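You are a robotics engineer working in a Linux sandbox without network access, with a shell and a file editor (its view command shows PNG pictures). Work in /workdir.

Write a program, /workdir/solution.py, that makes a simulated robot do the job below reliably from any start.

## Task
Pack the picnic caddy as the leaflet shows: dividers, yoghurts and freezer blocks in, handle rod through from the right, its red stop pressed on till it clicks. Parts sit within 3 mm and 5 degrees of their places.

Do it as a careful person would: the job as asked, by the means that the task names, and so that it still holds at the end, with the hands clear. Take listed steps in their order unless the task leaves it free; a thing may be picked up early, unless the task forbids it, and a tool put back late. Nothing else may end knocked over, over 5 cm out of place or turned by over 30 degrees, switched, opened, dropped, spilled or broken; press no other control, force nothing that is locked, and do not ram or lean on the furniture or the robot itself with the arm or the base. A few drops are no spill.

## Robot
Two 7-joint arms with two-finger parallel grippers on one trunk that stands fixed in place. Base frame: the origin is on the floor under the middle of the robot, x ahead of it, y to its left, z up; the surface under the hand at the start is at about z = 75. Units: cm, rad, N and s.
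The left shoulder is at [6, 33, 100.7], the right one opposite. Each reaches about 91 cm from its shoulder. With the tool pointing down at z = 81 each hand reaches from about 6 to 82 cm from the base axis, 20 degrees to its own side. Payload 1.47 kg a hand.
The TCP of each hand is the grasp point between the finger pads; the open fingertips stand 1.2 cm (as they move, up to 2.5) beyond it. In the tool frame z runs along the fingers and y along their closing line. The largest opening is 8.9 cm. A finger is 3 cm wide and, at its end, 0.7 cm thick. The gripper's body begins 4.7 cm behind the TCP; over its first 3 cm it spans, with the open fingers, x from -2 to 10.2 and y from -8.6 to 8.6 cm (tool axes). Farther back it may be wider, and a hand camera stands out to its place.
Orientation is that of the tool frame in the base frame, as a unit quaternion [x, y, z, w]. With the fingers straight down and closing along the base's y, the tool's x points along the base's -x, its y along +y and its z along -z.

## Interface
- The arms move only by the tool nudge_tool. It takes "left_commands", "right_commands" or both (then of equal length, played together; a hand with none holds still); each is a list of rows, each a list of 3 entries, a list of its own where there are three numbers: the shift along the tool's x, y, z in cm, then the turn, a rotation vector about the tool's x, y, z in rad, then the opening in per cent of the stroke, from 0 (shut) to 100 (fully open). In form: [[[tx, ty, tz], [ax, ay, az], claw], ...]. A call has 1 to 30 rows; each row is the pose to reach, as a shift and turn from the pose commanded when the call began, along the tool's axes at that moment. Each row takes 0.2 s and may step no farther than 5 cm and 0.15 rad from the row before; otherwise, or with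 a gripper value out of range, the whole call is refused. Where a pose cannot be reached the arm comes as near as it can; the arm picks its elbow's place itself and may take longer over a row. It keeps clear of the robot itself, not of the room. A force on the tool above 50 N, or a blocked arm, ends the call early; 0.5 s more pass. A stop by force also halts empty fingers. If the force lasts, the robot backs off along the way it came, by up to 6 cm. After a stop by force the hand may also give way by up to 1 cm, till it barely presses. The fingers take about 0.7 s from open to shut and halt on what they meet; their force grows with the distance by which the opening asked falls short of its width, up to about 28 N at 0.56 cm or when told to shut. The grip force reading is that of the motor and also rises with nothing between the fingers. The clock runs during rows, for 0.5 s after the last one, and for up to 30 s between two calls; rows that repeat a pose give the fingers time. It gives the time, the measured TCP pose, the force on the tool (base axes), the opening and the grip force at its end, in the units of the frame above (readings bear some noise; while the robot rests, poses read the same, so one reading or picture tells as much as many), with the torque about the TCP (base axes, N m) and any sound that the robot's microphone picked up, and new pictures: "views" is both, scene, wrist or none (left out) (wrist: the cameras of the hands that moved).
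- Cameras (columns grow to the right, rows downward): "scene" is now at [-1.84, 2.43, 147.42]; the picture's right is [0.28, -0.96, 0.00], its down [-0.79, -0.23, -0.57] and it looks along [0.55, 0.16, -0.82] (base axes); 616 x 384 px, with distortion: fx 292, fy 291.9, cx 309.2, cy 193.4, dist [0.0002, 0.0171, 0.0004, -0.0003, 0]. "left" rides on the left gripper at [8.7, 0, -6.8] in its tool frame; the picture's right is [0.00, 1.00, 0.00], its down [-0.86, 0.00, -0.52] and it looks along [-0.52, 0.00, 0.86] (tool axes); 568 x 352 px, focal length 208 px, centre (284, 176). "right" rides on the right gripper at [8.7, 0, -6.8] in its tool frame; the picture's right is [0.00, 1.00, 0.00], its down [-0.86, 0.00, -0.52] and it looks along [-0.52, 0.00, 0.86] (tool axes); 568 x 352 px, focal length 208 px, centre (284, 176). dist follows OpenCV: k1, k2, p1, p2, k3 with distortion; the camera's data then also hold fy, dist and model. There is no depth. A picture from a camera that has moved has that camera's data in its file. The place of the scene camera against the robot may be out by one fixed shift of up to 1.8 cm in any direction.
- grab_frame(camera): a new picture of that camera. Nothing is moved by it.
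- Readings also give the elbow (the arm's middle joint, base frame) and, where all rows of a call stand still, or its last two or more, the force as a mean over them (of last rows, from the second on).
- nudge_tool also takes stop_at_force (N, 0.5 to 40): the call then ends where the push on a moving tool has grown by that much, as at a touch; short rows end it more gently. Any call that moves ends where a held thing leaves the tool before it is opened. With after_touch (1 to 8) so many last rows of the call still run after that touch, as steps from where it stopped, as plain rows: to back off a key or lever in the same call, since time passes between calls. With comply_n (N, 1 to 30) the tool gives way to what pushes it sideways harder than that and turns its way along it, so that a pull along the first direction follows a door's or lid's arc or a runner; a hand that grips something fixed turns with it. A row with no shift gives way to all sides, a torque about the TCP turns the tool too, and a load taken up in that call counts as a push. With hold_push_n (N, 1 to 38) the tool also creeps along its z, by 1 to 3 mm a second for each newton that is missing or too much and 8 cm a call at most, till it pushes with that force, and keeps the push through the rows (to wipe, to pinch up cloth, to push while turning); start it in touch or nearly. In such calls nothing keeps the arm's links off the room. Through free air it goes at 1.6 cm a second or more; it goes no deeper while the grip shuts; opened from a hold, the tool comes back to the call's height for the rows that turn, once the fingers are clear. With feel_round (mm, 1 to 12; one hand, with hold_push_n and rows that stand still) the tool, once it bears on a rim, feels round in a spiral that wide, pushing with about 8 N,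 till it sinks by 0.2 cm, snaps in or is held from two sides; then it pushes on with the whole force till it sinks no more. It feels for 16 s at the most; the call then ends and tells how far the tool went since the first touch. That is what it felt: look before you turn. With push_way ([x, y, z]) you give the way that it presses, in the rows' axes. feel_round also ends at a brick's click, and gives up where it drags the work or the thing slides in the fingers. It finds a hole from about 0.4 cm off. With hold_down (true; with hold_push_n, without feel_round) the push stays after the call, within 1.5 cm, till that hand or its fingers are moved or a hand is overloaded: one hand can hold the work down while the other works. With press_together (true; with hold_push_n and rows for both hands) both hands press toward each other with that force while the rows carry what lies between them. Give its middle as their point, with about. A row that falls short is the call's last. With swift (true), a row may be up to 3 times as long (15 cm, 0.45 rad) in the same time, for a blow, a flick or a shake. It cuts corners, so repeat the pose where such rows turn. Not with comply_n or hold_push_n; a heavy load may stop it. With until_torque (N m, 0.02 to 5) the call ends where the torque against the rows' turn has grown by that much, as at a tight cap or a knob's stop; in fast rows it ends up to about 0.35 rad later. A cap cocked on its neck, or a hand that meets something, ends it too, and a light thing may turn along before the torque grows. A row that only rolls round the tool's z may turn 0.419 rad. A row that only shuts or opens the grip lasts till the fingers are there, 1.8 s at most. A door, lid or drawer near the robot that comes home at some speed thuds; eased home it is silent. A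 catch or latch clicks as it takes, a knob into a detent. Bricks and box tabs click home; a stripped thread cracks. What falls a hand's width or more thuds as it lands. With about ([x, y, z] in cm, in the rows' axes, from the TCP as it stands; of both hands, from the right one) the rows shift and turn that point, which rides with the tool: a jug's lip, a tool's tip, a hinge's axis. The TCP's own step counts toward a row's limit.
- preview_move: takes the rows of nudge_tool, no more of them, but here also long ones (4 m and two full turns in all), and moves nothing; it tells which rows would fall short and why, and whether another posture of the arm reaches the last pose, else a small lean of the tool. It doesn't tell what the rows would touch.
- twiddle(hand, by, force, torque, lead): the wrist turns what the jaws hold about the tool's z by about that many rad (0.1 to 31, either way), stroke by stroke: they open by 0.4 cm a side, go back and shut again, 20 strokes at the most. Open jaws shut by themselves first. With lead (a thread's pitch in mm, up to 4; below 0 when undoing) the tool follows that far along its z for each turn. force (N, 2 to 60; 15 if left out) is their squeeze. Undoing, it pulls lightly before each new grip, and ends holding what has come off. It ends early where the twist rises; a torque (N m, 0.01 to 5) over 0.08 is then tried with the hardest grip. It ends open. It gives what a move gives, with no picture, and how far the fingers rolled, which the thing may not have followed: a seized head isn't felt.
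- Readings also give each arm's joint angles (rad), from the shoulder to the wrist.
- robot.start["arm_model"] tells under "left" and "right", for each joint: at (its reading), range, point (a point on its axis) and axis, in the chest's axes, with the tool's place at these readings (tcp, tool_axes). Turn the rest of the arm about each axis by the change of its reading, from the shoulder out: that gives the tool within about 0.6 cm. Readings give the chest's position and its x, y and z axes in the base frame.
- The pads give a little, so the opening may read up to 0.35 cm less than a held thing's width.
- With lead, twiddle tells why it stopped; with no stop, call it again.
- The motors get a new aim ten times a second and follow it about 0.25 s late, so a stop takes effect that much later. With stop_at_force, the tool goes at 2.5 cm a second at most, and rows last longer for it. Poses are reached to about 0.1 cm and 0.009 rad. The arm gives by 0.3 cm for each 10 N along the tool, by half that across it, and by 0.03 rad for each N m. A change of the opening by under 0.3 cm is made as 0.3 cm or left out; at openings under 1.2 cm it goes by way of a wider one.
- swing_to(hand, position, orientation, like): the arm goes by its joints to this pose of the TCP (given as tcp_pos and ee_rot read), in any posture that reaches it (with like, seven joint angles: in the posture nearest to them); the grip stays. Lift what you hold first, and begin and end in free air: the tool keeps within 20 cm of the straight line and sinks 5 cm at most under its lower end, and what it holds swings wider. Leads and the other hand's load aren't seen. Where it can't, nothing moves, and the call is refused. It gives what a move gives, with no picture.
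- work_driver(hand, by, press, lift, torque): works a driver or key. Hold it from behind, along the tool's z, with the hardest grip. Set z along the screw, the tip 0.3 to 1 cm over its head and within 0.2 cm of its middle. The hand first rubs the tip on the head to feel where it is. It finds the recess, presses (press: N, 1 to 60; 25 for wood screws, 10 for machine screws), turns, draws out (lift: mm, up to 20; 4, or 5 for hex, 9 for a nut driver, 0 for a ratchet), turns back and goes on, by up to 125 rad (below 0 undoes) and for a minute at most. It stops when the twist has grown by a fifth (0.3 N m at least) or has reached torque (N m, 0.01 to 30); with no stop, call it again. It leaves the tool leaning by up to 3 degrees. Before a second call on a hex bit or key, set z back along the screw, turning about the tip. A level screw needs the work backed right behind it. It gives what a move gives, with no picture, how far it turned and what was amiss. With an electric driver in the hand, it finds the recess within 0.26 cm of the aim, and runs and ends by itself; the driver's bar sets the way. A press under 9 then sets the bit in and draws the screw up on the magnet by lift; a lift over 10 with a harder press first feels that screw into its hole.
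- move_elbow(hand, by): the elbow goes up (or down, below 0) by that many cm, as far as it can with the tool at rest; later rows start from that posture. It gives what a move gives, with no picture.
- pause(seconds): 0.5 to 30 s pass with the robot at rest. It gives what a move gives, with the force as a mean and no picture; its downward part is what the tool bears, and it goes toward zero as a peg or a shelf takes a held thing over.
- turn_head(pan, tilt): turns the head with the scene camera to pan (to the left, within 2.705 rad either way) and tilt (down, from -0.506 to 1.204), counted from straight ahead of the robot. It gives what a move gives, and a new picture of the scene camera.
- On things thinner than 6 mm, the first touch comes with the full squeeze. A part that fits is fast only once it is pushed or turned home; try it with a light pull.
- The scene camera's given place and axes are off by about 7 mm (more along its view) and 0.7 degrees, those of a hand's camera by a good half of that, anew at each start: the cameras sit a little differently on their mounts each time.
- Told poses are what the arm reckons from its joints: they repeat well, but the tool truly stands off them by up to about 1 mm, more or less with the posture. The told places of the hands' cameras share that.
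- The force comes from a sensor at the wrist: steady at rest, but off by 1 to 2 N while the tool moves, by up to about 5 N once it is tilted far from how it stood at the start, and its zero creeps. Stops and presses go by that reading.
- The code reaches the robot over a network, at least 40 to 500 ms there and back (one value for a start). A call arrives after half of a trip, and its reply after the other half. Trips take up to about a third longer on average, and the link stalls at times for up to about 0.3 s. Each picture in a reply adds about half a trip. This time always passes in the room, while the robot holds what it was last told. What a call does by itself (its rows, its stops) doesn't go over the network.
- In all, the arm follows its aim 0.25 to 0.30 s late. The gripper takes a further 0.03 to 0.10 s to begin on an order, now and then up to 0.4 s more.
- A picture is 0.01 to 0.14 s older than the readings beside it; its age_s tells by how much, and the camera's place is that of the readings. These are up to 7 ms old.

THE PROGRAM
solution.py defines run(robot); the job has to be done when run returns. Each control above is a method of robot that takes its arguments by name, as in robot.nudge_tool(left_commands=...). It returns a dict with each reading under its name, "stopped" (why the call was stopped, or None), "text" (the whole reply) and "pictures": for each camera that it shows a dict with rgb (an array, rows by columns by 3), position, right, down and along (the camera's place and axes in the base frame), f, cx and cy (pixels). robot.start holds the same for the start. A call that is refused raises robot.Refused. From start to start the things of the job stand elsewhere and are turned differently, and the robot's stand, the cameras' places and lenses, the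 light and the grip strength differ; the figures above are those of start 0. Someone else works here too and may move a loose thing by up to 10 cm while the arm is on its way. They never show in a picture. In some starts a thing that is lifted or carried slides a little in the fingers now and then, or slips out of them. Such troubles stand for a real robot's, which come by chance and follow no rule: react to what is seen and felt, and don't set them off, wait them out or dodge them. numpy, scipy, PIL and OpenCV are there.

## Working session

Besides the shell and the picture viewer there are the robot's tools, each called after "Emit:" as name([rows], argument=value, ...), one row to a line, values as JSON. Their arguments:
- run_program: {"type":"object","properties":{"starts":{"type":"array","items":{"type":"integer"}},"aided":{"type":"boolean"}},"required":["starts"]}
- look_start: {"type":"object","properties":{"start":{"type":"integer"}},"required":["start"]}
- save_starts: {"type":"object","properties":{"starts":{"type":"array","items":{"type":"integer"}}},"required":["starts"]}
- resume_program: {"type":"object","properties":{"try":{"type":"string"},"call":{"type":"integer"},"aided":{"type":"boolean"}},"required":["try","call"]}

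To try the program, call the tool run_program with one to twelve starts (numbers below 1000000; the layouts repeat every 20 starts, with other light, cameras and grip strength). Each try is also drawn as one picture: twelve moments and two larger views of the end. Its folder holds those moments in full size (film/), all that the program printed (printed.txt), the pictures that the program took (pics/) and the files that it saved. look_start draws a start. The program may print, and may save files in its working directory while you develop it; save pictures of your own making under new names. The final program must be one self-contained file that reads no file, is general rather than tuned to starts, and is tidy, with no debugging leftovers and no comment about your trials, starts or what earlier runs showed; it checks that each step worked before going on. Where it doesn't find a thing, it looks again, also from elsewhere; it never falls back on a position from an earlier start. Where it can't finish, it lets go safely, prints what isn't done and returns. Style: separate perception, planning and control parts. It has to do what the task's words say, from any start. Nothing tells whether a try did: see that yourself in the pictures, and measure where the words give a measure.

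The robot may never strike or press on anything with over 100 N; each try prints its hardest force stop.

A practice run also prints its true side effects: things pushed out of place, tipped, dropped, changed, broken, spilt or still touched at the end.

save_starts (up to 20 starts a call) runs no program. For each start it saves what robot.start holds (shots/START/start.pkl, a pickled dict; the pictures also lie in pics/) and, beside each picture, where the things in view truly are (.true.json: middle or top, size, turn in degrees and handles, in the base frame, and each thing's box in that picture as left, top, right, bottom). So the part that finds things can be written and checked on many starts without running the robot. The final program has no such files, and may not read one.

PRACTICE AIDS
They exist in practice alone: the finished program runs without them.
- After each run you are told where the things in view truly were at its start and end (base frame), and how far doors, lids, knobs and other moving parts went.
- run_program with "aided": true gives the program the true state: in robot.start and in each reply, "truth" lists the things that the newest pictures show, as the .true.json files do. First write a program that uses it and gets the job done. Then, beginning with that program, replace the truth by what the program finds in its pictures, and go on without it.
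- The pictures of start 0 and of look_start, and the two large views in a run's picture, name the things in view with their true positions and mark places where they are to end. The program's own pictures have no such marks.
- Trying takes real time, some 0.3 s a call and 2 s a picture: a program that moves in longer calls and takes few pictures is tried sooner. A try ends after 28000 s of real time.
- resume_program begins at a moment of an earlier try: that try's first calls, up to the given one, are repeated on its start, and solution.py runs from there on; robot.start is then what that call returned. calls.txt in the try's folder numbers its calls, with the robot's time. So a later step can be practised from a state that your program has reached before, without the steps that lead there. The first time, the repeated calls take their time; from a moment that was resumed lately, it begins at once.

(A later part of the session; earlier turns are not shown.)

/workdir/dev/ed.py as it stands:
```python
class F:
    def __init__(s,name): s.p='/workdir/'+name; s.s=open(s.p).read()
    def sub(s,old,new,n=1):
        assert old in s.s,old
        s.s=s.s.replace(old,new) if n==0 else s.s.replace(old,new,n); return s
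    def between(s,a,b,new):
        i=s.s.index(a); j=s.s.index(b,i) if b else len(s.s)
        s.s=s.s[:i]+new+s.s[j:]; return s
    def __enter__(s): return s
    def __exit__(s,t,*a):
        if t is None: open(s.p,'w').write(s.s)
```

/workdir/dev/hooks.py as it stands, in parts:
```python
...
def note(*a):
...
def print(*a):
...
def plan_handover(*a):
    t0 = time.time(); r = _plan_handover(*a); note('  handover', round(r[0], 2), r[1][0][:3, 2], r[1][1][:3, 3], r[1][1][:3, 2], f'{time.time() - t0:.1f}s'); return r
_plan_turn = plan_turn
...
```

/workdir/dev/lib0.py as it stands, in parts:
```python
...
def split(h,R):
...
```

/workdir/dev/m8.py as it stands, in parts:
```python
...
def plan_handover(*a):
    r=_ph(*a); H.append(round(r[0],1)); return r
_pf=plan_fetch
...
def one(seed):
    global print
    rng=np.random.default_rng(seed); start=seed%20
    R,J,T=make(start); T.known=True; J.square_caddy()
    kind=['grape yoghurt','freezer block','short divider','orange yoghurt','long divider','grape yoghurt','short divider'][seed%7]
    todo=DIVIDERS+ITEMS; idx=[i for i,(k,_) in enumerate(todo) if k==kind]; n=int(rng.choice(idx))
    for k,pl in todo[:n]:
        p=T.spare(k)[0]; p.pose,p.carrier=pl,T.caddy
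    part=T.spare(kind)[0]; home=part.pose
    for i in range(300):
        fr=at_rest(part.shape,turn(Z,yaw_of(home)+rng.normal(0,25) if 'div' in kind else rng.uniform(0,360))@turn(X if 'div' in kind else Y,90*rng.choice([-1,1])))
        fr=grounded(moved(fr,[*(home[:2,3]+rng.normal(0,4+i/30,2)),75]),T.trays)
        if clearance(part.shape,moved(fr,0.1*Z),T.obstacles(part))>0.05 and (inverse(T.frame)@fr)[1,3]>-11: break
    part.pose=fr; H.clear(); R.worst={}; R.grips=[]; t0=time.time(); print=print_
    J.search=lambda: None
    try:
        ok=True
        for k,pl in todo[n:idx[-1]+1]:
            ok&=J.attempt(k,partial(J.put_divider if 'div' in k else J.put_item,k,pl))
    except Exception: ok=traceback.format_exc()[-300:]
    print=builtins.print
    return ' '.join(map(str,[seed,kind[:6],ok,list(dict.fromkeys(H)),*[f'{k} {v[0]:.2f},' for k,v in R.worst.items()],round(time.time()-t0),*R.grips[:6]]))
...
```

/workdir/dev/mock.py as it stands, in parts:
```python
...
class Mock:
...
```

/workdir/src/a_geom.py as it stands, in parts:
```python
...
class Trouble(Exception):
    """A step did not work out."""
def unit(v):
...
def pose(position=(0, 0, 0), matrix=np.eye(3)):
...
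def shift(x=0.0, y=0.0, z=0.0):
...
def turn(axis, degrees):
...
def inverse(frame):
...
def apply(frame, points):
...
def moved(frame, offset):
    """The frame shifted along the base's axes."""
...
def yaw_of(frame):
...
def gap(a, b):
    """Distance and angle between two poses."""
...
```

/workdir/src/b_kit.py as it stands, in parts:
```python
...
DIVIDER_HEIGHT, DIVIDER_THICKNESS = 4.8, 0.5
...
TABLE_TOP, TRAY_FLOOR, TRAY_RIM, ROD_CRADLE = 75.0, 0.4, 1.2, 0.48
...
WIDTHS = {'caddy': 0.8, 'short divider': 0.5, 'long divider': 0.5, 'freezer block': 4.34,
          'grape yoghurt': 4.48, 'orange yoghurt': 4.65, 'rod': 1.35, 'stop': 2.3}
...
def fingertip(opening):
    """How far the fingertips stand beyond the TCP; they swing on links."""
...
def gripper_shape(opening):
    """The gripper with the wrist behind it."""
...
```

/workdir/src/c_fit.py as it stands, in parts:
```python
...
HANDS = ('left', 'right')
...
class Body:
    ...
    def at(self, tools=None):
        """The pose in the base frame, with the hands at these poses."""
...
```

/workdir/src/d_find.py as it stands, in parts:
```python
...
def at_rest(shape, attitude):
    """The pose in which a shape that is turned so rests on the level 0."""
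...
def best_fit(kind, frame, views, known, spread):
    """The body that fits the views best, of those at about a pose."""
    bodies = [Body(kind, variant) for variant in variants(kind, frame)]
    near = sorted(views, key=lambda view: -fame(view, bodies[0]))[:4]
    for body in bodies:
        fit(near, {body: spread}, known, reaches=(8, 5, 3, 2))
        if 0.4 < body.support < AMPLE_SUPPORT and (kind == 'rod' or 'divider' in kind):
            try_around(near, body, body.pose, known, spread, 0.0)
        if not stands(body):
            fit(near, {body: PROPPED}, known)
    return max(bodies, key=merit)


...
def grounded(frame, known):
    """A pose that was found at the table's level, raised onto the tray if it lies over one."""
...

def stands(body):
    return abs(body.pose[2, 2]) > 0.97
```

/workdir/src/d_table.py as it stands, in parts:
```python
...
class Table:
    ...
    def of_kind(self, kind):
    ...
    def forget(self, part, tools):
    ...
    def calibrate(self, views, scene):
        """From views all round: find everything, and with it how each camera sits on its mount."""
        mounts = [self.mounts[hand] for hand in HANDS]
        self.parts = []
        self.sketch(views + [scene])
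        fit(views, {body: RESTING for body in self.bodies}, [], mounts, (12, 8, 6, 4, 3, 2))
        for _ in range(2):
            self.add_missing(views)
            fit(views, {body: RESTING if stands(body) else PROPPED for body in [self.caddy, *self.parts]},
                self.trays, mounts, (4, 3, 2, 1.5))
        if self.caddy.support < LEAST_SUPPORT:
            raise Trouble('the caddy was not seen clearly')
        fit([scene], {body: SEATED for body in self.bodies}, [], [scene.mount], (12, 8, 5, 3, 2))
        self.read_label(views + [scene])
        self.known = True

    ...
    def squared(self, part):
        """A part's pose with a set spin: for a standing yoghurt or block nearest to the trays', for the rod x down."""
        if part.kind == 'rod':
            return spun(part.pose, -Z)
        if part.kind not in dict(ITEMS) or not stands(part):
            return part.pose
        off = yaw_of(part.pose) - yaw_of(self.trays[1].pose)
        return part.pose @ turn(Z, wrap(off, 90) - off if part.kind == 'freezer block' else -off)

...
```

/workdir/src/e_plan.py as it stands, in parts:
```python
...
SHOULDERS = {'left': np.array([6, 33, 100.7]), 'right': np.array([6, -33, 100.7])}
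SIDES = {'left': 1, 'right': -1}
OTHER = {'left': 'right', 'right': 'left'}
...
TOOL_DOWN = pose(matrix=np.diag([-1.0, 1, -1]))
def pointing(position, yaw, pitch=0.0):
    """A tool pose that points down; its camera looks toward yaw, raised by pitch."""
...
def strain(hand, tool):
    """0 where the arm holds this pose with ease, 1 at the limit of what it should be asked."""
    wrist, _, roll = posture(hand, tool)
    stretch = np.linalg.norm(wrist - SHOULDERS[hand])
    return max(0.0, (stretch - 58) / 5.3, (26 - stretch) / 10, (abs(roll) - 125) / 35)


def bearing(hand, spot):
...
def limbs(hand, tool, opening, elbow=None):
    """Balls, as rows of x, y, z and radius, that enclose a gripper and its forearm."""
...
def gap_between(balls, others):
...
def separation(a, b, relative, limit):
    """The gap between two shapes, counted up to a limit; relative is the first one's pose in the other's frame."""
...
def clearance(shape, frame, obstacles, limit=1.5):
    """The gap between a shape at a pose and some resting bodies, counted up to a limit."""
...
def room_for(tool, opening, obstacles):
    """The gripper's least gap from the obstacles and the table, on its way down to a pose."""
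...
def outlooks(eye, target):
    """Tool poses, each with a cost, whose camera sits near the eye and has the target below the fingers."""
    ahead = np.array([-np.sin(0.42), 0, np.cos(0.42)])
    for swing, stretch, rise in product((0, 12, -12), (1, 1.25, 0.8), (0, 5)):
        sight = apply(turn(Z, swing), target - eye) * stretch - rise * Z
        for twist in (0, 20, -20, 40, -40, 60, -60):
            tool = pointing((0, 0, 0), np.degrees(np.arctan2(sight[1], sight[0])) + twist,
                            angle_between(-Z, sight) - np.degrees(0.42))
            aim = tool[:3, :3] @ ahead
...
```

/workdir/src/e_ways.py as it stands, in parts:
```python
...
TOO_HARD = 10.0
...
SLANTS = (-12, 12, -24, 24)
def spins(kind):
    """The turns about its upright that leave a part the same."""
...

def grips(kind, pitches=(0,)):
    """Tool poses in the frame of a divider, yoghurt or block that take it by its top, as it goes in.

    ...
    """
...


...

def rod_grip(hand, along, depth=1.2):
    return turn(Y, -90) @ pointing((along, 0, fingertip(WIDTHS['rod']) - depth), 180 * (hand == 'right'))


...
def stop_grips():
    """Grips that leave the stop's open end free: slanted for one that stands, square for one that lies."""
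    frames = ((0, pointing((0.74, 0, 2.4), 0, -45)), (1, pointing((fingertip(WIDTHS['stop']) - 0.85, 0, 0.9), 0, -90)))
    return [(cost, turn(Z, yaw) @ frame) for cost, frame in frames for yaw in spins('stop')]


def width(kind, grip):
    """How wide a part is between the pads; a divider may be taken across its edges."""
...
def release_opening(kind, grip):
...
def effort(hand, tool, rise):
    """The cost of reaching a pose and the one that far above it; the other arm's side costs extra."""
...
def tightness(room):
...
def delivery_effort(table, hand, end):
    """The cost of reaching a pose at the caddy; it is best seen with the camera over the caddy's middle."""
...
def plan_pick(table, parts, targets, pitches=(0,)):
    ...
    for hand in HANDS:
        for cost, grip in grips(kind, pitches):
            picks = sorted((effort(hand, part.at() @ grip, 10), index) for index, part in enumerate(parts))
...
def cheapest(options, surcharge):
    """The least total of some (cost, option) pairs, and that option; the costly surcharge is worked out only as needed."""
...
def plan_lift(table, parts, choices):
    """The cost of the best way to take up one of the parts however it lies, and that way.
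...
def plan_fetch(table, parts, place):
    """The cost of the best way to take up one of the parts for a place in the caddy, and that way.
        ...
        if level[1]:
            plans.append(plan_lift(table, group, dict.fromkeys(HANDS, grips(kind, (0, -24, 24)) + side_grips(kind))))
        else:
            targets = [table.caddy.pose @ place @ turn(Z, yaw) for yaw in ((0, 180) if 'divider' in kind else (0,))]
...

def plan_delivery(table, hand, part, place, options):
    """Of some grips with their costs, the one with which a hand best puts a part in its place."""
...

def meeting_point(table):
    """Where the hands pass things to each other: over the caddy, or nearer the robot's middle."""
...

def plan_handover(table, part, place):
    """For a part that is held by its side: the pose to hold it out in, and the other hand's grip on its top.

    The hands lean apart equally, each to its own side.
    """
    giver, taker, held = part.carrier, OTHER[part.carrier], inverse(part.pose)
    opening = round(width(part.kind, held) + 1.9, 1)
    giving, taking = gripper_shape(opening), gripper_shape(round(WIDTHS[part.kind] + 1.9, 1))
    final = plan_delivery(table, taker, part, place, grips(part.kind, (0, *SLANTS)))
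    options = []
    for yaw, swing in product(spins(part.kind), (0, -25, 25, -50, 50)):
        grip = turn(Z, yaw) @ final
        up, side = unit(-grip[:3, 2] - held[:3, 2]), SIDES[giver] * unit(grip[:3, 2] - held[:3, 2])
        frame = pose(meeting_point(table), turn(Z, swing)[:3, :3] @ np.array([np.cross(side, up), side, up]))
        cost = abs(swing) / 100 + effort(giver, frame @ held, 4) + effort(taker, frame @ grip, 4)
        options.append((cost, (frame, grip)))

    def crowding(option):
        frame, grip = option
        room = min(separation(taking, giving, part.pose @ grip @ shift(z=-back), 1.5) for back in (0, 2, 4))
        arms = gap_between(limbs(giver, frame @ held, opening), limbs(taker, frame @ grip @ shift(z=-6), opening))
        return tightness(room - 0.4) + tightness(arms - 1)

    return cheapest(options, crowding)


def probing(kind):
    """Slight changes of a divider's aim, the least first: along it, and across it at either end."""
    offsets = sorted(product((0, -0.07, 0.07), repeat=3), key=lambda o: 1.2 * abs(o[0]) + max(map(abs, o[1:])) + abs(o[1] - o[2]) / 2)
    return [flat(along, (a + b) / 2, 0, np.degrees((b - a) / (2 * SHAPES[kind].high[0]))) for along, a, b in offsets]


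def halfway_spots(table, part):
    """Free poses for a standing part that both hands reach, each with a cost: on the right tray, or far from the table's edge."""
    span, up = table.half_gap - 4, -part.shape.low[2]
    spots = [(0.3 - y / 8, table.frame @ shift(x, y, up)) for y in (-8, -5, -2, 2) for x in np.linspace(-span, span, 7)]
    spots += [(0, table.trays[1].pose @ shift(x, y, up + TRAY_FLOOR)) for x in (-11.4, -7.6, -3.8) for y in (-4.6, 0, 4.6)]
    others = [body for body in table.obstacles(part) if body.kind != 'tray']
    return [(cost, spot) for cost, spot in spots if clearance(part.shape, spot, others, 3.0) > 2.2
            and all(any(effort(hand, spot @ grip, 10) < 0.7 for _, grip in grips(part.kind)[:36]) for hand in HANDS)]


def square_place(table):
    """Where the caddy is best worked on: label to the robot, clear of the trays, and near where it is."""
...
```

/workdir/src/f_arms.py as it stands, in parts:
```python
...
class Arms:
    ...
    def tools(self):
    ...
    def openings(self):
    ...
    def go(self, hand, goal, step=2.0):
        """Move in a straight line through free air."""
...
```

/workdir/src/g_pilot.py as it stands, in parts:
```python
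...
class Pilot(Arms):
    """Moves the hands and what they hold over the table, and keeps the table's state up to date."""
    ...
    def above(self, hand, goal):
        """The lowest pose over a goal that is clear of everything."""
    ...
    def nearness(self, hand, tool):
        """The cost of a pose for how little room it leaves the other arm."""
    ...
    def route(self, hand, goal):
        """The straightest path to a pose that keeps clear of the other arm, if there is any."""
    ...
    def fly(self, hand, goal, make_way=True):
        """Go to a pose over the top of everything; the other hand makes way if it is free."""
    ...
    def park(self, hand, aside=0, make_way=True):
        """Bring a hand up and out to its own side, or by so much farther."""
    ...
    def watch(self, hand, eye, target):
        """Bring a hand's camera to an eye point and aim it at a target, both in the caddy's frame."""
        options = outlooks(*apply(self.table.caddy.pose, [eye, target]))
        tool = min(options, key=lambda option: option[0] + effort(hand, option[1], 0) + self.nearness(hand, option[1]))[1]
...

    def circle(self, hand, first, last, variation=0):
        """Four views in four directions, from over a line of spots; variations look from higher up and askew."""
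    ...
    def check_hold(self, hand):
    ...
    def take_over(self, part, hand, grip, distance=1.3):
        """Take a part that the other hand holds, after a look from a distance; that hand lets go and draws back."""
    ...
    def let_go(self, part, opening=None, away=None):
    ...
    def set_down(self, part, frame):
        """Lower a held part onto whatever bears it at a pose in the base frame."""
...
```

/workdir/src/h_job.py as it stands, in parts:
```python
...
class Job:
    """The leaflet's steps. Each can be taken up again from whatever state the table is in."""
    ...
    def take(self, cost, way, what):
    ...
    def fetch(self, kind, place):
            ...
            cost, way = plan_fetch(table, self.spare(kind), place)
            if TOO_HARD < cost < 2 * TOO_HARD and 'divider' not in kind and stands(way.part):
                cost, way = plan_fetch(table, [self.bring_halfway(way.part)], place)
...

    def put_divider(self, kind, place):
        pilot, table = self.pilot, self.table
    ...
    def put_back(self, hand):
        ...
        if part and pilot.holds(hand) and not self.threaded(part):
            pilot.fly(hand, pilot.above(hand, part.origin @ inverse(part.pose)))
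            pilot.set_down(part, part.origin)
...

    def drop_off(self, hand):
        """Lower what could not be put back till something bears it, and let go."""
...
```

```bash
cd /workdir; python - <<'EOF'
import sys; sys.path.insert(0,'dev')
from ed import F
with F('src/e_ways.py') as f:
    f.between("def grips(kind","def rod_grip(",'''def all_round(kind, options):
    return [(cost, turn(Z, yaw) @ grip) for cost, grip in options for yaw in spins(kind)]


def top_grips(kind, pitches):
    """Tool poses in the frame of a divider, yoghurt or block that take it by its top, as it goes in.

    Each has a cost, which is higher where it is shallow, off the middle or slanted.
    """
    if 'divider' in kind:
        heights = (0, -0.7), (0.6, 0.5)
        offsets = [(0, 0), (1, -2.2), (1, 2.2)] if 'short' in kind else [(0, -2.84), (0, 2.84)]
    elif kind == 'freezer block':
        heights, offsets = ((0, 1.0), (0.6, 2.0), (0.9, 2.7)), [(0, 0)]
    else:
        heights, offsets = ((0, 1.8), (0.4, 2.6), (0.9, 3.5)), [(0, 0), (0.2, -0.6), (0.2, 0.6)]
    back = shift(z=1 - fingertip(WIDTHS[kind]))
    return [(shallow + aside + abs(pitch) / 30, pointing((offset, 0, height + 1), 0, pitch) @ back)
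            for pitch, (shallow, height), (aside, offset) in product(pitches, heights, offsets)]


def side_grips(kind):
    """Grips, with their costs, on a fallen divider, yoghurt or block that leave its top free for the other hand."""
    if 'divider' in kind:
        stations = ((0, 3.9), (0.4, 2.0)) if 'short' in kind else ((0, 2.84), (0.4, 8.5))
        depths = (0, 1.2), (0.3, 0.6), (0.6, 0.15)
        frames = [(shallow + aside + abs(tilt) / 25,
                   shift(side * x) @ turn(X, 90 + tilt) @ shift(z=-depth - DIVIDER_HEIGHT / 2 * np.sin(np.radians(abs(tilt)))))
                  for (aside, x), side, tilt, (shallow, depth) in product(stations, (-1, 1), range(-36, 37, 12), depths)]
    else:
        frames = [(shallow + abs(z + 0.8) / 3 + abs(pitch - 90) / 100, shift(z=z) @ turn(Y, pitch) @ shift(z=-depth))
                  for z, pitch, (shallow, depth) in product((-0.8, -2.2, 1.0), (90, 115, 140), ((0, 1.5), (0.5, 0.7)))]
    frames = [(cost + 1, frame @ TOOL_DOWN @ turn(Z, roll)) for cost, frame in frames for roll in (0, 180)]
    return [(cost, frame @ shift(z=-fingertip(width(kind, frame)))) for cost, frame in frames]


''')
    f.between("    frames = ((0, pointing((0.74","def width(",'''    square = pointing((fingertip(WIDTHS['stop']) - 0.85, 0, 0.9), 0, -90)
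    return all_round('stop', [(0, pointing((0.74, 0, 2.4), 0, -45)), (1, square)])


''')
    f.sub("for cost, grip in grips(kind, pitches):","for cost, grip in all_round(kind, top_grips(kind, pitches)):")
    f.sub('''            plans.append(plan_lift(table, group, dict.fromkeys(HANDS, grips(kind, (0, -24, 24)) + side_grips(kind))))
''','''            plans.append(plan_lift(table, group, any_grips(kind)))
''')
    f.sub('''def rod_grip(hand''','''def any_grips(kind):
    return dict.fromkeys(HANDS, all_round(kind, top_grips(kind, (0, -24, 24)) + side_grips(kind)))


def rod_grip(hand''')
    f.between("def plan_delivery(","def meeting_point(",'''def plan_delivery(table, hand, part, place, grip):
    """The cost of putting a part in its place with a grip, and that place, turned to suit the hand.

    A yoghurt or block is turned only if need be.
    """
    opening, obstacles = release_opening(part.kind, grip), table.obstacles(part)
    places = [(0.7 * (yaw > 0 and 'divider' not in part.kind), place @ turn(Z, yaw)) for yaw in spins(part.kind)]
    return cheapest([(cost + delivery_effort(table, hand, table.caddy.pose @ place @ grip), place) for cost, place in places],
                    lambda place: tightness(room_for(table.caddy.pose @ place @ grip, opening, obstacles)))


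''')
    f.between("def plan_handover(","def probing(",'''def plan_handover(table, part, place):
    """For a part that is held by its side: the cost, the pose to hold it out in, and the other hand's grip on its top.

    The hands lean apart equally, each to its own side.
    """
    giver, taker, held = part.carrier, OTHER[part.carrier], inverse(part.pose)
    giving, taking = round(width(part.kind, held) + 1.9, 1), round(WIDTHS[part.kind] + 1.9, 1)

    def meeting(grip):
        up, side = unit(-grip[:3, 2] - held[:3, 2]), SIDES[giver] * unit(grip[:3, 2] - held[:3, 2])
        frames = {swing: shift(*meeting_point(table)) @ turn(Z, swing) @ pose(matrix=np.array([np.cross(side, up), side, up]))
                  for swing in (0, -25, 25, -50, 50)}
        return min(((abs(swing) / 100 + effort(giver, frame @ held, 4) + effort(taker, frame @ grip, 4), frame)
                    for swing, frame in frames.items()), key=lambda option: option[0])

    def surcharge(grip):
        room = min(separation(gripper_shape(taking), gripper_shape(giving), part.pose @ grip @ shift(z=-back), 1.5)
                   for back in (0, 2, 4))
        cost, frame = meeting(grip)
        arms = gap_between(limbs(giver, frame @ held, giving), limbs(taker, frame @ grip @ shift(z=-6.5), taking))
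        return cost + tightness(room - 0.4) + tightness(arms - 1)

    options = [(cost + plan_delivery(table, taker, part, place, grip)[0], grip)
               for cost, grip in top_grips(part.kind, (0, *SLANTS))]
    cost, grip = cheapest(all_round(part.kind, options), surcharge)
    return cost, meeting(grip)[1], grip


def plan_setting_aside(table, part):
    """The cost and the pose of the best free spot for a held part, as it stood or lay, that both hands reach.

    A spot on the right tray, or far from the table's edge, is better.
    """
    hand, held, span = part.carrier, inverse(part.pose), table.half_gap - 4
    spots = [(0.3 - y / 8, table.frame @ shift(x, y)) for y in (-8, -5, -2, 2) for x in np.linspace(-span, span, 7)]
    spots += [(0, table.trays[1].pose @ shift(x, y, TRAY_FLOOR)) for x in (-11.4, -7.6, -3.8) for y in (-4.6, 0, 4.6)]
    attitude = at_rest(part.shape, turn(Z, -yaw_of(part.origin)) @ pose(matrix=part.origin))
    options = []
    for (cost, spot), yaw in product(spots, range(0, 360, 90)):
        frame = spot @ turn(Z, yaw) @ attitude
        onward = pointing(frame[:3, 3] + 4 * Z, bearing(OTHER[hand], frame[:3, 3]) + 180)
        cost += 0.5 * (yaw > 0) + effort(hand, frame @ held, 10) + effort(OTHER[hand], onward, 10) * stands(part.origin)
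        options.append((cost, frame))
    obstacles = table.obstacles()
    others = obstacles[2:] if stands(part.origin) else obstacles
    return cheapest(options, lambda frame: tightness(clearance(part.shape, frame, others, 3.0) - 2.0)
                    + tightness(room_for(frame @ held, release_opening(part.kind, held), obstacles) + 0.5))


''')
    f.between("def halfway_spots(","def square_place(","")
with F('src/d_find.py') as f:
    f.sub('''def stands(body):
    return abs(body.pose[2, 2]) > 0.97''','''def stands(frame):
    return abs(frame[2, 2]) > 0.97''').sub("if not stands(body):","if not stands(body.pose):")
with F('src/d_table.py') as f:
    f.sub("RESTING if stands(body) else","RESTING if stands(body.pose) else").sub("not stands(part):","not stands(part.pose):")
with F('src/h_job.py') as f:
    f.between("            if TOO_HARD < cost < 2 * TOO_HARD and","    def put_divider(",'''            if cost > TOO_HARD and 'divider' not in kind and way and stands(way.part.at()):
                self.set_aside(self.take(*plan_lift(table, [way.part], any_grips(kind)), kind))
                cost, way = plan_fetch(table, [way.part], place)
            part = self.take(cost, way, kind)
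        if part.pose[2, 2] > -0.6:
            self.hand_over(part, place)
        return part, plan_delivery(table, part.carrier, part, place, inverse(part.pose))[1]

    def hand_over(self, part, place):
        """Pass a part that is held by its side to the other hand, which takes it by its top."""
        pilot, giver = self.pilot, part.carrier
        cost, frame, grip = plan_handover(self.table, part, place)
        if cost > TOO_HARD:
            self.set_aside(part)
            self.table.forget(part, None)
            raise Trouble(f'the {part.kind} has to be taken anew')
        pilot.park(OTHER[giver])
        pilot.fly(giver, pilot.above(giver, frame @ inverse(part.pose)))
        pilot.take_over(part, OTHER[giver], grip, 3.5)

    def set_aside(self, part):
        cost, frame = plan_setting_aside(self.table, part)
        self.pilot.put_down(part, frame if cost < 2 * TOO_HARD else part.origin)

''')
    f.between("            pilot.fly(hand, pilot.above(hand, part.origin @","    def drop_off(",'''            pilot.put_down(part, part.origin)

''')
with F('src/g_pilot.py') as f:
    f.s+='''
    def put_down(self, part, frame):
        self.fly(part.carrier, self.above(part.carrier, frame @ inverse(part.pose)))
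        self.set_down(part, frame)
        self.let_go(part)
'''
with F('dev/hooks.py') as f:
    f.sub("r[1][0][:3, 2], r[1][1][:3, 3], r[1][1][:3, 2]","r[1][:3, 2], r[2][:3, 3], r[2][:3, 2]")
with F('dev/m8.py') as f:
    f.sub("round(r[0],1)","round(float(r[0]),1)",0)
    f.sub("    J.search=lambda: None\n","    J.search=lambda: None\n    T.forget=lambda p,t: (setattr(p,'pose',grounded(moved(at_rest(p.shape,turn(Z,yaw_of(p.pose))@turn(X,90*np.sign(p.pose[2,1])) if 'div' in p.kind else pose(matrix=p.pose)),[*p.pose[:2,3],75]),T.trays)))\n")
EOF
export OMP_NUM_THREADS=1 OPENBLAS_NUM_THREADS=1; python dev/m8.py 'range(28)' | cut -c1-220
```

```text
0 grape  True [1.5, 0.3] gap 0.26, -strain -0.00, room 0.36, hands 1.10, 6 gR/90 gL*2
1 freeze True [0.3, 1.0, 0.7] gap 0.32, -strain -1.54, room 1.05, hands 1.30, 2 fL fR/90*9 fL*4
2 short  True [2.0, 1.1] gap -0.04, -strain -0.66, room 0.30, hands 1.10, 2 sL*-4 sR*3
3 orange True [1.0, 2.1] gap 0.07, -strain -0.00, room 0.08, hands 1.11, 14 oR/90 oL*1
4 long d True [3.4, 2.0] gap 1.68, -strain -1.64, room -0.14, hands 1.50, 3 lL*14 lR*1
5 grape  True [2.0, 0.4] gap 0.10, -strain -1.12, room 0.61, hands 0.75, 5 gR/90 gL/12*6
6 short  False [0.1, 27.9, 'short divider: there is no way to take the short divider'] gap 8.40, -strain -0.17, room 1.46, hands 1.50, 22 sL
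7 grape  True [1.0, 0.7] gap 0.07, -strain -0.89, room 0.63, hands 0.69, 5 gR/90 gL/12*6
8 freeze True [1.8, 0.6] gap 0.32, -strain -0.79, room 1.15, hands 1.30, 1 fR/90*-8 fL*2
9 short  False [0.1, 27.3, 'short divider: there is no way to take the short divider'] gap 6.89, -strain -1.20, room 1.47, hands 1.50, 20 sL
10 orange True [1.6, 2.1] gap 0.26, -strain -0.00, room 0.08, hands 1.11, 13 oR/90 oL*2
11 long d False [30.2, 'long divider: there is no way to take the long divider'] 16
12 grape  True [0.6, 1.5, 0.2] gap 1.57, -strain -0.06, room 0.42, hands 1.50, 7 gR gR/90 gL*4
13 short  True [2.6, 1.1] gap -0.06, -strain -0.78, room 0.28, hands 0.51, 3 sL*14 sR*5
14 grape  True [0.3, 0.6, 1.7, 1.6] gap -0.65, -strain -1.12, room 0.42, hands 0.10, 12 gL gR gL/90*16 gR*3
15 freeze False [29.9, 'freezer block: there is no way to take the freezer block'] 9
16 short  False [0.2, 3.0, 1.5, "short divider: the arms are in each other's way"] gap -0.06, -strain -0.29, room -0.19, hands 0.96, 6 sL sL*15 sR*1
17 orange True [2.0, 2.1] gap 0.26, -strain -0.33, room 0.08, hands 1.11, 14 oR/90 oL*2
18 long d False [28.6, 'long divider: there is no way to take the long divider'] 16
19 grape  True [0.7, 3.3, 0.3] gap 0.17, -strain -0.10, room 0.38, hands 1.10, 10 gR gR/90 gL*3
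20 short  True [2.0, 1.2] gap -0.04, -strain -0.12, room 0.30, hands 1.10, 2 sL*-5 sR*2
21 grape  True [0.0, 0.9, 1.5] gap 0.19, -strain -1.54, room 0.36, hands 1.10, 13 gL gL gL/90 gR*4
22 freeze True [1.5, 0.0] gap -2.39, -strain -0.66, room 0.74, hands -0.61, 1 fR/90 fL*3
23 short  True [0.7, 0.1, 2.0, 1.2] gap -0.04, -strain -0.00, room 0.30, hands 1.10, 4 sL sL sL*6 sR*1
24 orange True [1.6, 1.0, 7.9] gap 0.06, -strain -0.75, room -0.48, hands 0.69, 14 oL oL/90 oR/12*1
25 long d True [7.4, 0.5] gap 1.69, -strain -1.12, room -0.34, hands 1.50, 5 lL*16 lR*6
26 grape  True [1.0, 0.4] gap 0.10, -strain -0.01, room 0.91, hands 0.75, 4 gR/90 gL/12*5
27 short  True [0.7, 0.1, 2.0, 2.6] gap 0.17, -strain -0.89, room 0.30, hands 1.20, 4 sL sL sL*12 sR*6
```

```bash
cd /workdir; cat > dev/m10.py <<'EOF'
exec(open('/workdir/dev/m8.py').read().split("if __name__=='__main__':\n    import multi")[0])
_low=Mock.low
def low(s,key,v):
    if key=='hands' and v<0.0 and v<s.worst.get(key,(9,))[0]: builtins.print('  hands',round(v,2),[f.name for f in traceback.extract_stack()[-9:-3]],[s.job.pilot.tools[h][:3,3] for h in HANDS])
    _low(s,key,v)
Mock.low=low
_fly=Pilot.fly
def fly(s,hand,goal,make_way=True):
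    try: _fly(s,hand,goal,make_way)
    except Trouble:
        if not getattr(s,'said',0): builtins.print('  fly',hand,[f.name for f in traceback.extract_stack()[-4:-1]],goal[:3,3],goal[:3,2],goal[:3,0],[(s.tools[h][:3,3],s.tools[h][:3,2],s.tools[h][:3,0]) for h in HANDS],s.table.caddy.pose[:3,3],s.nearness(hand,goal))
        s.said=1; raise
Pilot.fly=fly
_pl=plan_lift; seen=set()
def plan_lift(T,parts,ch):
    r=_pl(T,parts,ch)
    if r[0]>20 and id(T) not in seen:
        seen.add(id(T)); tr=T.trays['div' not in parts[0].kind]; f=inverse(tr.pose)@parts[0].at(); builtins.print('  lies',f[:3,3],f[:3,0] if 'div' in parts[0].kind else f[:3,2],[(p.kind[0],(inverse(tr.pose)@p.at())[:2,3].round()) for p in T.parts if 0<gap(p.at(),parts[0].at())[0]<9])
    return r
ATTEMPTS=2
for s in eval(sys.argv[1]): builtins.print(one(s)[:60])
EOF
python dev/m10.py '(16,22,6,9,11,15,18)' | sed 's/array//g' | cut -c1-420
```

```text
  fly left ['attempt', 'put_divider', 'watch'] [ 18.36  21.86 103.34] [ 0.43 -0.27 -0.86] [-0.73  0.46 -0.51] [(([ 40.  ,  54.76, 104.  ]), ([ 0.,  0., -1.]), ([ 0.89, -0.46,  0.  ])), (([37.13,  9.69, 91.28]), ([ 0.21,  0.  , -0.98]), ([0.98, 0.01, 0.21]))] [37.4  15.37 75.  ] 0.0
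16 short  False [0.2, 3.0, 1.5, "short divider: the arms are
  hands -0.25 ['attempt', 'put_item', 'stand_in', 'set_down', 'feel', 'follow'] [([57.86,  6.96, 95.35]), ([56.67,  1.33, 98.32])]
  hands -0.28 ['attempt', 'put_item', 'stand_in', 'set_down', 'feel', 'follow'] [([57.86,  6.96, 95.35]), ([56.67,  1.33, 98.32])]
  hands -0.34 ['attempt', 'put_item', 'stand_in', 'set_down', 'feel', 'follow'] [([57.86,  6.96, 95.35]), ([56.67,  1.33, 98.32])]
  hands -0.44 ['attempt', 'put_item', 'stand_in', 'set_down', 'feel', 'follow'] [([57.86,  6.96, 95.35]), ([56.67,  1.33, 98.32])]
  hands -0.54 ['attempt', 'put_item', 'stand_in', 'set_down', 'feel', 'follow'] [([57.86,  6.96, 95.35]), ([56.67,  1.33, 98.32])]
  hands -0.61 ['attempt', 'put_item', 'stand_in', 'set_down', 'feel', 'follow'] [([57.86,  6.96, 95.35]), ([56.67,  1.33, 98.32])]
22 freeze True [1.5, 0.0] gap -2.39, -strain -0.66, room 0.7
  lies [21.2  -0.56  0.25] [ 1.   -0.09  0.  ] []
6 short  False [0.1, 27.9, 'short divider: there is no way t
  lies [ 4.68 -3.31  0.65] [0.99 0.11 0.  ] [('r', ([ 0., -7.])), ('s', ([ 7., -2.]))]
9 short  False [0.1, 27.3, 'short divider: there is no way t
  lies [ 9.3  18.18  0.25] [1. 0. 0.] []
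11 long d False [30.2, 'long divider: there is no way to tak
  lies [ 8.14 -2.48  2.57] [ 0.43 -0.9   0.  ] [('g', ([4., 5.])), ('o', ([ 4., -5.]))]
15 freeze False [29.9, 'freezer block: there is no way to ta
  lies [-2.75 15.91  0.25] [1. 0. 0.] []
18 long d False [28.6, 'long divider: there is no way to tak
```

```bash
cd /workdir; python - <<'EOF'
import sys; sys.path.insert(0,'dev')
from ed import F
with F('src/h_job.py') as f:
    f.sub("        pilot.take_over(part, OTHER[giver], grip, 3.5)\n","        pilot.take_over(part, OTHER[giver], grip, 3.5)\n        pilot.park(giver)\n")
with F('src/g_pilot.py') as f:
    f.between("        options = outlooks(","    def circle(",'''        options = [(cost + effort(hand, tool, 0) + self.nearness(hand, tool), tool)
                   for cost, tool in outlooks(*apply(self.table.caddy.pose, [eye, target]))]
        tool = cheapest(options, lambda tool: 0 if self.route(hand, tool) else 0.5)[1]
        if gap(self.tools[hand], tool)[0] > 1.5:
            self.fly(hand, tool)

''')
with F('src/e_plan.py') as f:
    f.sub("product((0, 12, -12), (1, 1.25, 0.8), (0, 5))","product((0, 12, -12, 30, -30), (1, 1.25, 0.8), (0, 5))")
    f.sub('''    stretch = np.linalg.norm(wrist - SHOULDERS[hand])
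    return max(0.0, (stretch - 58) / 5.3, (26 - stretch) / 10, (abs(roll) - 125) / 35)''','''    stretch, overhang = np.linalg.norm(wrist - SHOULDERS[hand]), np.linalg.norm((wrist - SHOULDERS[hand])[:2])
    return max(0.0, (stretch - 58) / 5.3, (26 - stretch) / 10, (14 - overhang) / 10, (abs(roll) - 125) / 35)''')
EOF
cat > dev/drop.py <<'EOF'

# ---- development: emulated slips ----
DROP = dict(kinds=None, p=0.6, most=4, skip=())
RNG = np.random.default_rng(int(time.time()))
_pick = Pilot.pick
DROPS = []
def pick(self, way, lift=2.5):
    _pick(self, way, lift)
    hand, part = way.hand, way.part
    fresh = not any(k == part.kind and n == len([p for p in self.table.of_kind(k) if p.carrier is self.table.caddy]) for k, n in DROPS)
    if lift < 2 or not fresh or len(DROPS) >= DROP['most'] or not any(k in part.kind for k in DROP['kinds']) or RNG.random() > DROP['p']: return
    DROPS.append((part.kind, len([p for p in self.table.of_kind(part.kind) if p.carrier is self.table.caddy])))
    t = self.tools[hand]; h = RNG.uniform(0.5, 5); a = RNG.uniform(0, 6.28); tilt = RNG.uniform(*DROP.get('tilt', (0, 22)))
    goal = pose(t[:3, 3] + h * Z, turn((np.cos(a), np.sin(a), 0), tilt) @ t)
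    note('DROP', part.kind, round(h, 1), round(tilt))
    self.go(hand, goal); asked = self.asked[hand]
    self.grip(hand, self.openings[hand] + 1.6); self.go(hand, moved(goal, 5 * Z)); self.grip(hand, asked)
    self.check_hold(hand)
Pilot.pick = pick
_steps = Job.steps
Job.steps = lambda s: [st for st in _steps(s) if not any(k in st[0] for k in DROP['skip'])]
EOF
echo "DROP.update(kinds=('yoghurt','block'), p=0.7, most=3, skip=('divider','rod','stop'), tilt=(10,28))" > dev/cfg.py
python dev/m8.py '(16,22)' | cut -c1-200; python dev/build.py hooks.py drop.py cfg.py
```

```text
16 short  True [0.2, 3.0, 1.5] gap -0.06, -strain -0.29, room -0.19, hands 0.96, 4 sL sL*15 sR*1
22 freeze True [1.5, 0.0] gap 0.72, -strain -0.66, room 0.74, hands 1.50, 1 fR/90 fL*3
2434 lines
```

Emit:
run_program(starts=[5,13], aided=true)

```text
start 5: the program ran to its end; ended at 1202 s after 450 calls; force stops 0; side effects: none; picture: runs/021_start5/film.png
truly, at the start (base frame, cm): wooden picnic caddy middle [49.0, 0.0, 82.8], turned -95.0 degrees; short divider middle [41.8, 38.0, 77.8], turned -90.0 degrees; short divider middle [41.8, 23.2, 77.8], turned -90.0 degrees; short divider middle [36.8, 38.0, 77.8], turned -90.0 degrees; long divider middle [46.6, 30.6, 77.8], turned -90.0 degrees; handle rod middle [31.4, 30.6, 77.0], turned -74.0 degrees; sealed grape yoghurt middle [42.4, -18.9, 80.3], turned -88.0 degrees; sealed grape yoghurt middle [42.7, -26.5, 80.3], turned -88.0 degrees; sealed grape yoghurt middle [43.0, -34.1, 80.3], turned -88.0 degrees; blue freezer block middle [43.3, -41.7, 80.2], turned -88.0 degrees; sealed orange yoghurt middle [33.2, -19.2, 80.3], turned -88.0 degrees; sealed orange yoghurt middle [33.5, -26.8, 80.3],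 turned -88.0 degrees; sealed orange yoghurt middle [33.8, -34.4, 80.3], turned -88.0 degrees; blue freezer block middle [34.1, -42.0, 80.2], turned -88.0 degrees; red end stop middle [36.4, 23.2, 76.3], turned -90.0 degrees; right caddy tray middle [38.3, -30.5, 75.6], turned -88.0 degrees
truly, at the end (base frame, cm): wooden picnic caddy middle [49.0, 0.0, 82.8], turned -95.0 degrees; short divider middle [41.8, 38.0, 77.8], turned -90.0 degrees; short divider middle [41.8, 23.2, 77.8], turned -90.0 degrees; short divider middle [36.8, 38.0, 77.8], turned -90.0 degrees; long divider middle [46.6, 30.6, 77.8], turned -90.0 degrees; handle rod middle [31.4, 30.6, 77.0], turned -74.0 degrees; sealed grape yoghurt middle [51.1, -8.5, 80.6], turned -9.0 degrees; sealed grape yoghurt middle [52.7, 8.2, 80.6], turned -96.0 degrees; sealed grape yoghurt middle [51.7, -2.8, 80.6], turned -99.0 degrees; blue freezer block middle [46.0, -2.6, 80.5], turned -95.0 degrees; sealed orange yoghurt middle [47.0, 8.7, 80.6], turned -95.0 degrees; sealed orange yoghurt middle [45.3, -8.0, 80.6], turned -88.0 degrees; sealed orange yoghurt middle [46.3, 3.4, 80.6], turned -99.0 degrees; blue freezer block middle [52.3, 2.7, 80.5], turned -99.0 degrees; red end stop middle [36.4, 23.2, 76.3], turned -90.0 degrees; right caddy tray middle [38.3, -30.5, 75.6], turned -88.0 degrees
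[37] put in the freezer block: the freezer block slipped out of the right hand
[97] put in the grape yoghurt: the grape yoghurt slipped out of the left hand
[138] put in the grape yoghurt: the grape yoghurt slipped out of the right hand
[327] put in all yoghurts and freezer blocks: the fingers met something on their way to the freezer block
[450] Not done: put in all yoghurts and freezer blocks
calls 450 clock 1202

start 13: the program ran to its end; ended at 1240 s after 521 calls; force stops 0; side effects: none; picture: runs/021_start13/film.png
truly, at the start (base frame, cm): wooden picnic caddy middle [53.0, 5.1, 82.8], turned -96.0 degrees; short divider middle [46.9, 43.5, 77.8], turned -91.0 degrees; short divider middle [46.6, 28.7, 77.8], turned -91.0 degrees; short divider middle [41.9, 43.6, 77.8], turned -91.0 degrees; long divider middle [51.6, 36.1, 77.8], turned -91.0 degrees; handle rod middle [36.4, 36.3, 77.0], turned -75.0 degrees; sealed grape yoghurt middle [48.4, -14.0, 80.3], turned -92.0 degrees; sealed grape yoghurt middle [48.1, -21.6, 80.3], turned -92.0 degrees; sealed grape yoghurt middle [47.9, -29.2, 80.3], turned -92.0 degrees; blue freezer block middle [47.6, -36.8, 80.2], turned -92.0 degrees; sealed orange yoghurt middle [39.2, -13.7, 80.3], turned -92.0 degrees; sealed orange yoghurt middle [38.9, -21.3, 80.3], turned -92.0 degrees; sealed orange yoghurt middle [38.7, -28.9, 80.3], turned -92.0 degrees; blue freezer block middle [38.4, -36.5, 80.2], turned -92.0 degrees; red end stop middle [41.2, 28.8, 76.3], turned -91.0 degrees; left caddy tray middle [43.6, 36.2, 75.9], turned -91.0 degrees
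truly, at the end (base frame, cm): wooden picnic caddy middle [49.6, 5.0, 82.8], turned -91.0 degrees; short divider middle [46.9, 43.5, 77.8], turned -91.0 degrees; short divider middle [46.6, 28.7, 77.8], turned -91.0 degrees; short divider middle [41.9, 43.6, 77.8], turned -91.0 degrees; long divider middle [51.6, 36.1, 77.8], turned -91.0 degrees; handle rod middle [36.4, 36.3, 77.0], turned -75.0 degrees; sealed grape yoghurt middle [52.5, 2.2, 80.6], turned -45.0 degrees; sealed grape yoghurt middle [52.6, 13.5, 80.6], turned -91.0 degrees; sealed grape yoghurt middle [44.9, -14.2, 80.3], turned 121.0 degrees; blue freezer block middle [46.7, 2.3, 80.5], turned -92.0 degrees; sealed orange yoghurt middle [46.8, 13.5, 80.6], turned -91.0 degrees; sealed orange yoghurt middle [46.8, -3.4, 80.6], turned 172.0 degrees; sealed orange yoghurt middle [46.7, 7.9, 80.6], turned -90.0 degrees; blue freezer block middle [52.5, 7.8, 80.5], turned -90.0 degrees; red end stop middle [41.2, 28.8, 76.3], turned -91.0 degrees; left caddy tray middle [43.6, 36.2, 75.9], turned -91.0 degrees
[84] put in the grape yoghurt: the grape yoghurt slipped out of the left hand
[125] put in the grape yoghurt: the grape yoghurt slipped out of the right hand
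[196] put in the grape yoghurt: the grape yoghurt is not where it was
[310] put in the orange yoghurt: the orange yoghurt is not where it was
[357] put in all yoghurts and freezer blocks: the fingers met something on their way to the freezer block
[407] put in all yoghurts and freezer blocks: the grape yoghurt is not where it was
[511] put in all yoghurts and freezer blocks: the grape yoghurt met something on its way down
[516] clearing up: the left hand fell short by 5.9 cm (out of reach)
[521] Not done: put in all yoghurts and freezer blocks
calls 521 clock 1240
```

```bash
cd /workdir; wc -l src/*.py; cat dev/cfg.py; grep -n -E "DROP|PRINT|plan|handover|rest|FORGET" runs/021_start5/notes.txt | cut -c1-220 | head -90
```

```text
   205 src/a_geom.py
   150 src/b_kit.py
   342 src/c_fit.py
   225 src/d_find.py
   198 src/d_table.py
   194 src/e_plan.py
   296 src/e_ways.py
   109 src/f_arms.py
   185 src/g_pilot.py
   402 src/h_job.py
  2306 total
DROP.update(kinds=('yoghurt','block'), p=0.7, most=3, skip=('divider','rod','stop'), tilt=(10,28))
5:25 55   plan freezer block 0.27 right [ 43.31 -41.77  80.25] tool z [ 0. -0. -1.] grip [0.  0.  3.4] yaw 92 open 6.04 0.1s
9:33 103 DROP freezer block 0.9 19
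10:37 110 PRINT put in the freezer block: the freezer block slipped out of the right hand
12:37 110 FORGET freezer block [ 42.25 -41.72  88.92]
17:49 136   rest freezer block  [ 40.33 -42.58  80.24] [0. 0. 1.] 0.94
18:49 136   plan freezer block 1.51 right [ 34.1  -42.05  80.23] tool z [ 0.21  0.01 -0.98] grip [-0.   -0.29  3.37] yaw 2 open 6.04 1.0s
25:66 190   rest freezer block in caddy [-2.84  2.84  5.55] [ 0. -0.  1.] 0.78
28:69 194   plan freezer block 0.03 right [ 40.33 -42.58  80.24] tool z [-0. -0. -1.] grip [0.  0.  3.4] yaw 173 open 6.04 0.0s
35:82 228   rest freezer block in caddy [ 2.84 -2.84  5.55] [ 0. -0.  1.] 0.91
38:85 232   plan grape yoghurt 0.39 left [ 42.51 -18.92  80.31] tool z [ 0.  0. -1.] grip [0.   0.   4.18] yaw 103 open 6.18 2.0s
42:93 254 DROP grape yoghurt 2.8 11
43:97 260 PRINT put in the grape yoghurt: the grape yoghurt slipped out of the left hand
45:97 260 FORGET grape yoghurt [ 41.85 -19.34  90.67]
50:110 290   rest grape yoghurt  [ 37.23 -21.82  77.17] [-0.84 -0.53 -0.08] 0.86
51:110 290   plan grape yoghurt 0.49 right [ 42.72 -26.54  80.33] tool z [ 0. -0. -1.] grip [0.   0.   4.18] yaw 103 open 6.18 1.6s
58:123 329   rest grape yoghurt in caddy [-8.52  2.84  5.6 ] [0. 0. 1.] 0.85
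61:126 332   plan grape yoghurt 0.81 right [ 43.   -34.15  80.33] tool z [ 0.   -0.01 -1.  ] grip [0.46 0.39 4.18] yaw 133 open 6.18 2.0s
65:134 352 DROP grape yoghurt 2.5 11
66:138 358 PRINT put in the grape yoghurt: the grape yoghurt slipped out of the right hand
68:138 358 FORGET grape yoghurt [ 43.72 -34.31  90.36]
73:150 383   rest grape yoghurt  [ 44.2  -34.49  80.29] [-0.  0.  1.] 0.89
74:150 383   plan grape yoghurt 0.85 right [ 44.2  -34.49  80.29] tool z [ 0. -0. -1.] grip [0.46 0.39 4.18] yaw 132 open 6.18 2.0s
82:168 434   rest grape yoghurt in caddy [2.84 2.84 5.6 ] [ 0. -0.  1.] 0.73
88:182 466   rest grape yoghurt in caddy [2.84 2.84 5.6 ] [ 0. -0.  1.] 0.88
91:185 469   plan grape yoghurt 3.19 left [ 37.12 -21.59  77.18] tool z [-0.28 -0.21 -0.94] grip [-1.43 -0.52 -2.91] yaw 30 open 6.18 3.3s
92:185 469   plan grape yoghurt 3.19 left [ 37.12 -21.59  77.18] tool z [-0.28 -0.21 -0.94] grip [-1.43 -0.52 -2.91] yaw 30 open 6.18 3.4s
96:196 502   handover 0.21 [ 0.   -0.84  0.54] [-0.6   0.    4.18] [ 0.  0. -1.] 4.9s
103:213 553   rest grape yoghurt in caddy [8.52 2.84 5.6 ] [ 0. -0.  1.] 0.88
109:226 576   rest grape yoghurt in caddy [8.52 2.84 5.6 ] [ 0. -0.  1.] 0.97
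112:229 580   plan orange yoghurt 1.22 left [ 33.21 -19.24  80.31] tool z [-0.    0.01 -1.  ] grip [ 0.52 -0.3   4.16] yaw 63 open 6.35 4.2s
119:244 624   rest orange yoghurt in caddy [-8.52 -2.84  5.6 ] [ 0. -0.  1.] 0.9
122:247 627   plan orange yoghurt 1.12 right [ 33.78 -34.45  80.37] tool z [-0.   -0.01 -1.  ] grip [0.   0.   4.16] yaw 133 open 6.35 2.5s
129:261 668   rest orange yoghurt in caddy [-2.84 -2.84  5.6 ] [ 0. -0.  1.] 0.87
135:275 727   rest orange yoghurt in caddy [-2.84 -2.84  5.6 ] [0. 0. 1.] 0.9
138:278 731   plan orange yoghurt 2.9 right [ 32.68 -27.5   80.37] tool z [-0.12  0.17 -0.98] grip [-0.27 -0.16  5.83] yaw -57 open 6.35 19.2s
145:294 790   rest orange yoghurt in caddy [ 8.52 -2.84  5.6 ] [-0. -0.  1.] 0.98
151:307 839   rest orange yoghurt in caddy [ 8.52 -2.84  5.6 ] [-0. -0.  1.] 0.74
158:327 895 PRINT put in all yoghurts and freezer blocks: the fingers met something on their way to the freezer block
166:351 955 PRINT put in all yoghurts and freezer blocks: the fingers met something on their way to the freezer block
174:376 1016 PRINT put in all yoghurts and freezer blocks: the fingers met something on their way to the freezer block
182:400 1076 PRINT put in all yoghurts and freezer blocks: the fingers met something on their way to the freezer block
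190:424 1136 PRINT put in all yoghurts and freezer blocks: the fingers met something on their way to the freezer block
198:448 1196 PRINT put in all yoghurts and freezer blocks: the fingers met something on their way to the freezer block
199:450 1202 PRINT Not done: put in all yoghurts and freezer blocks
```

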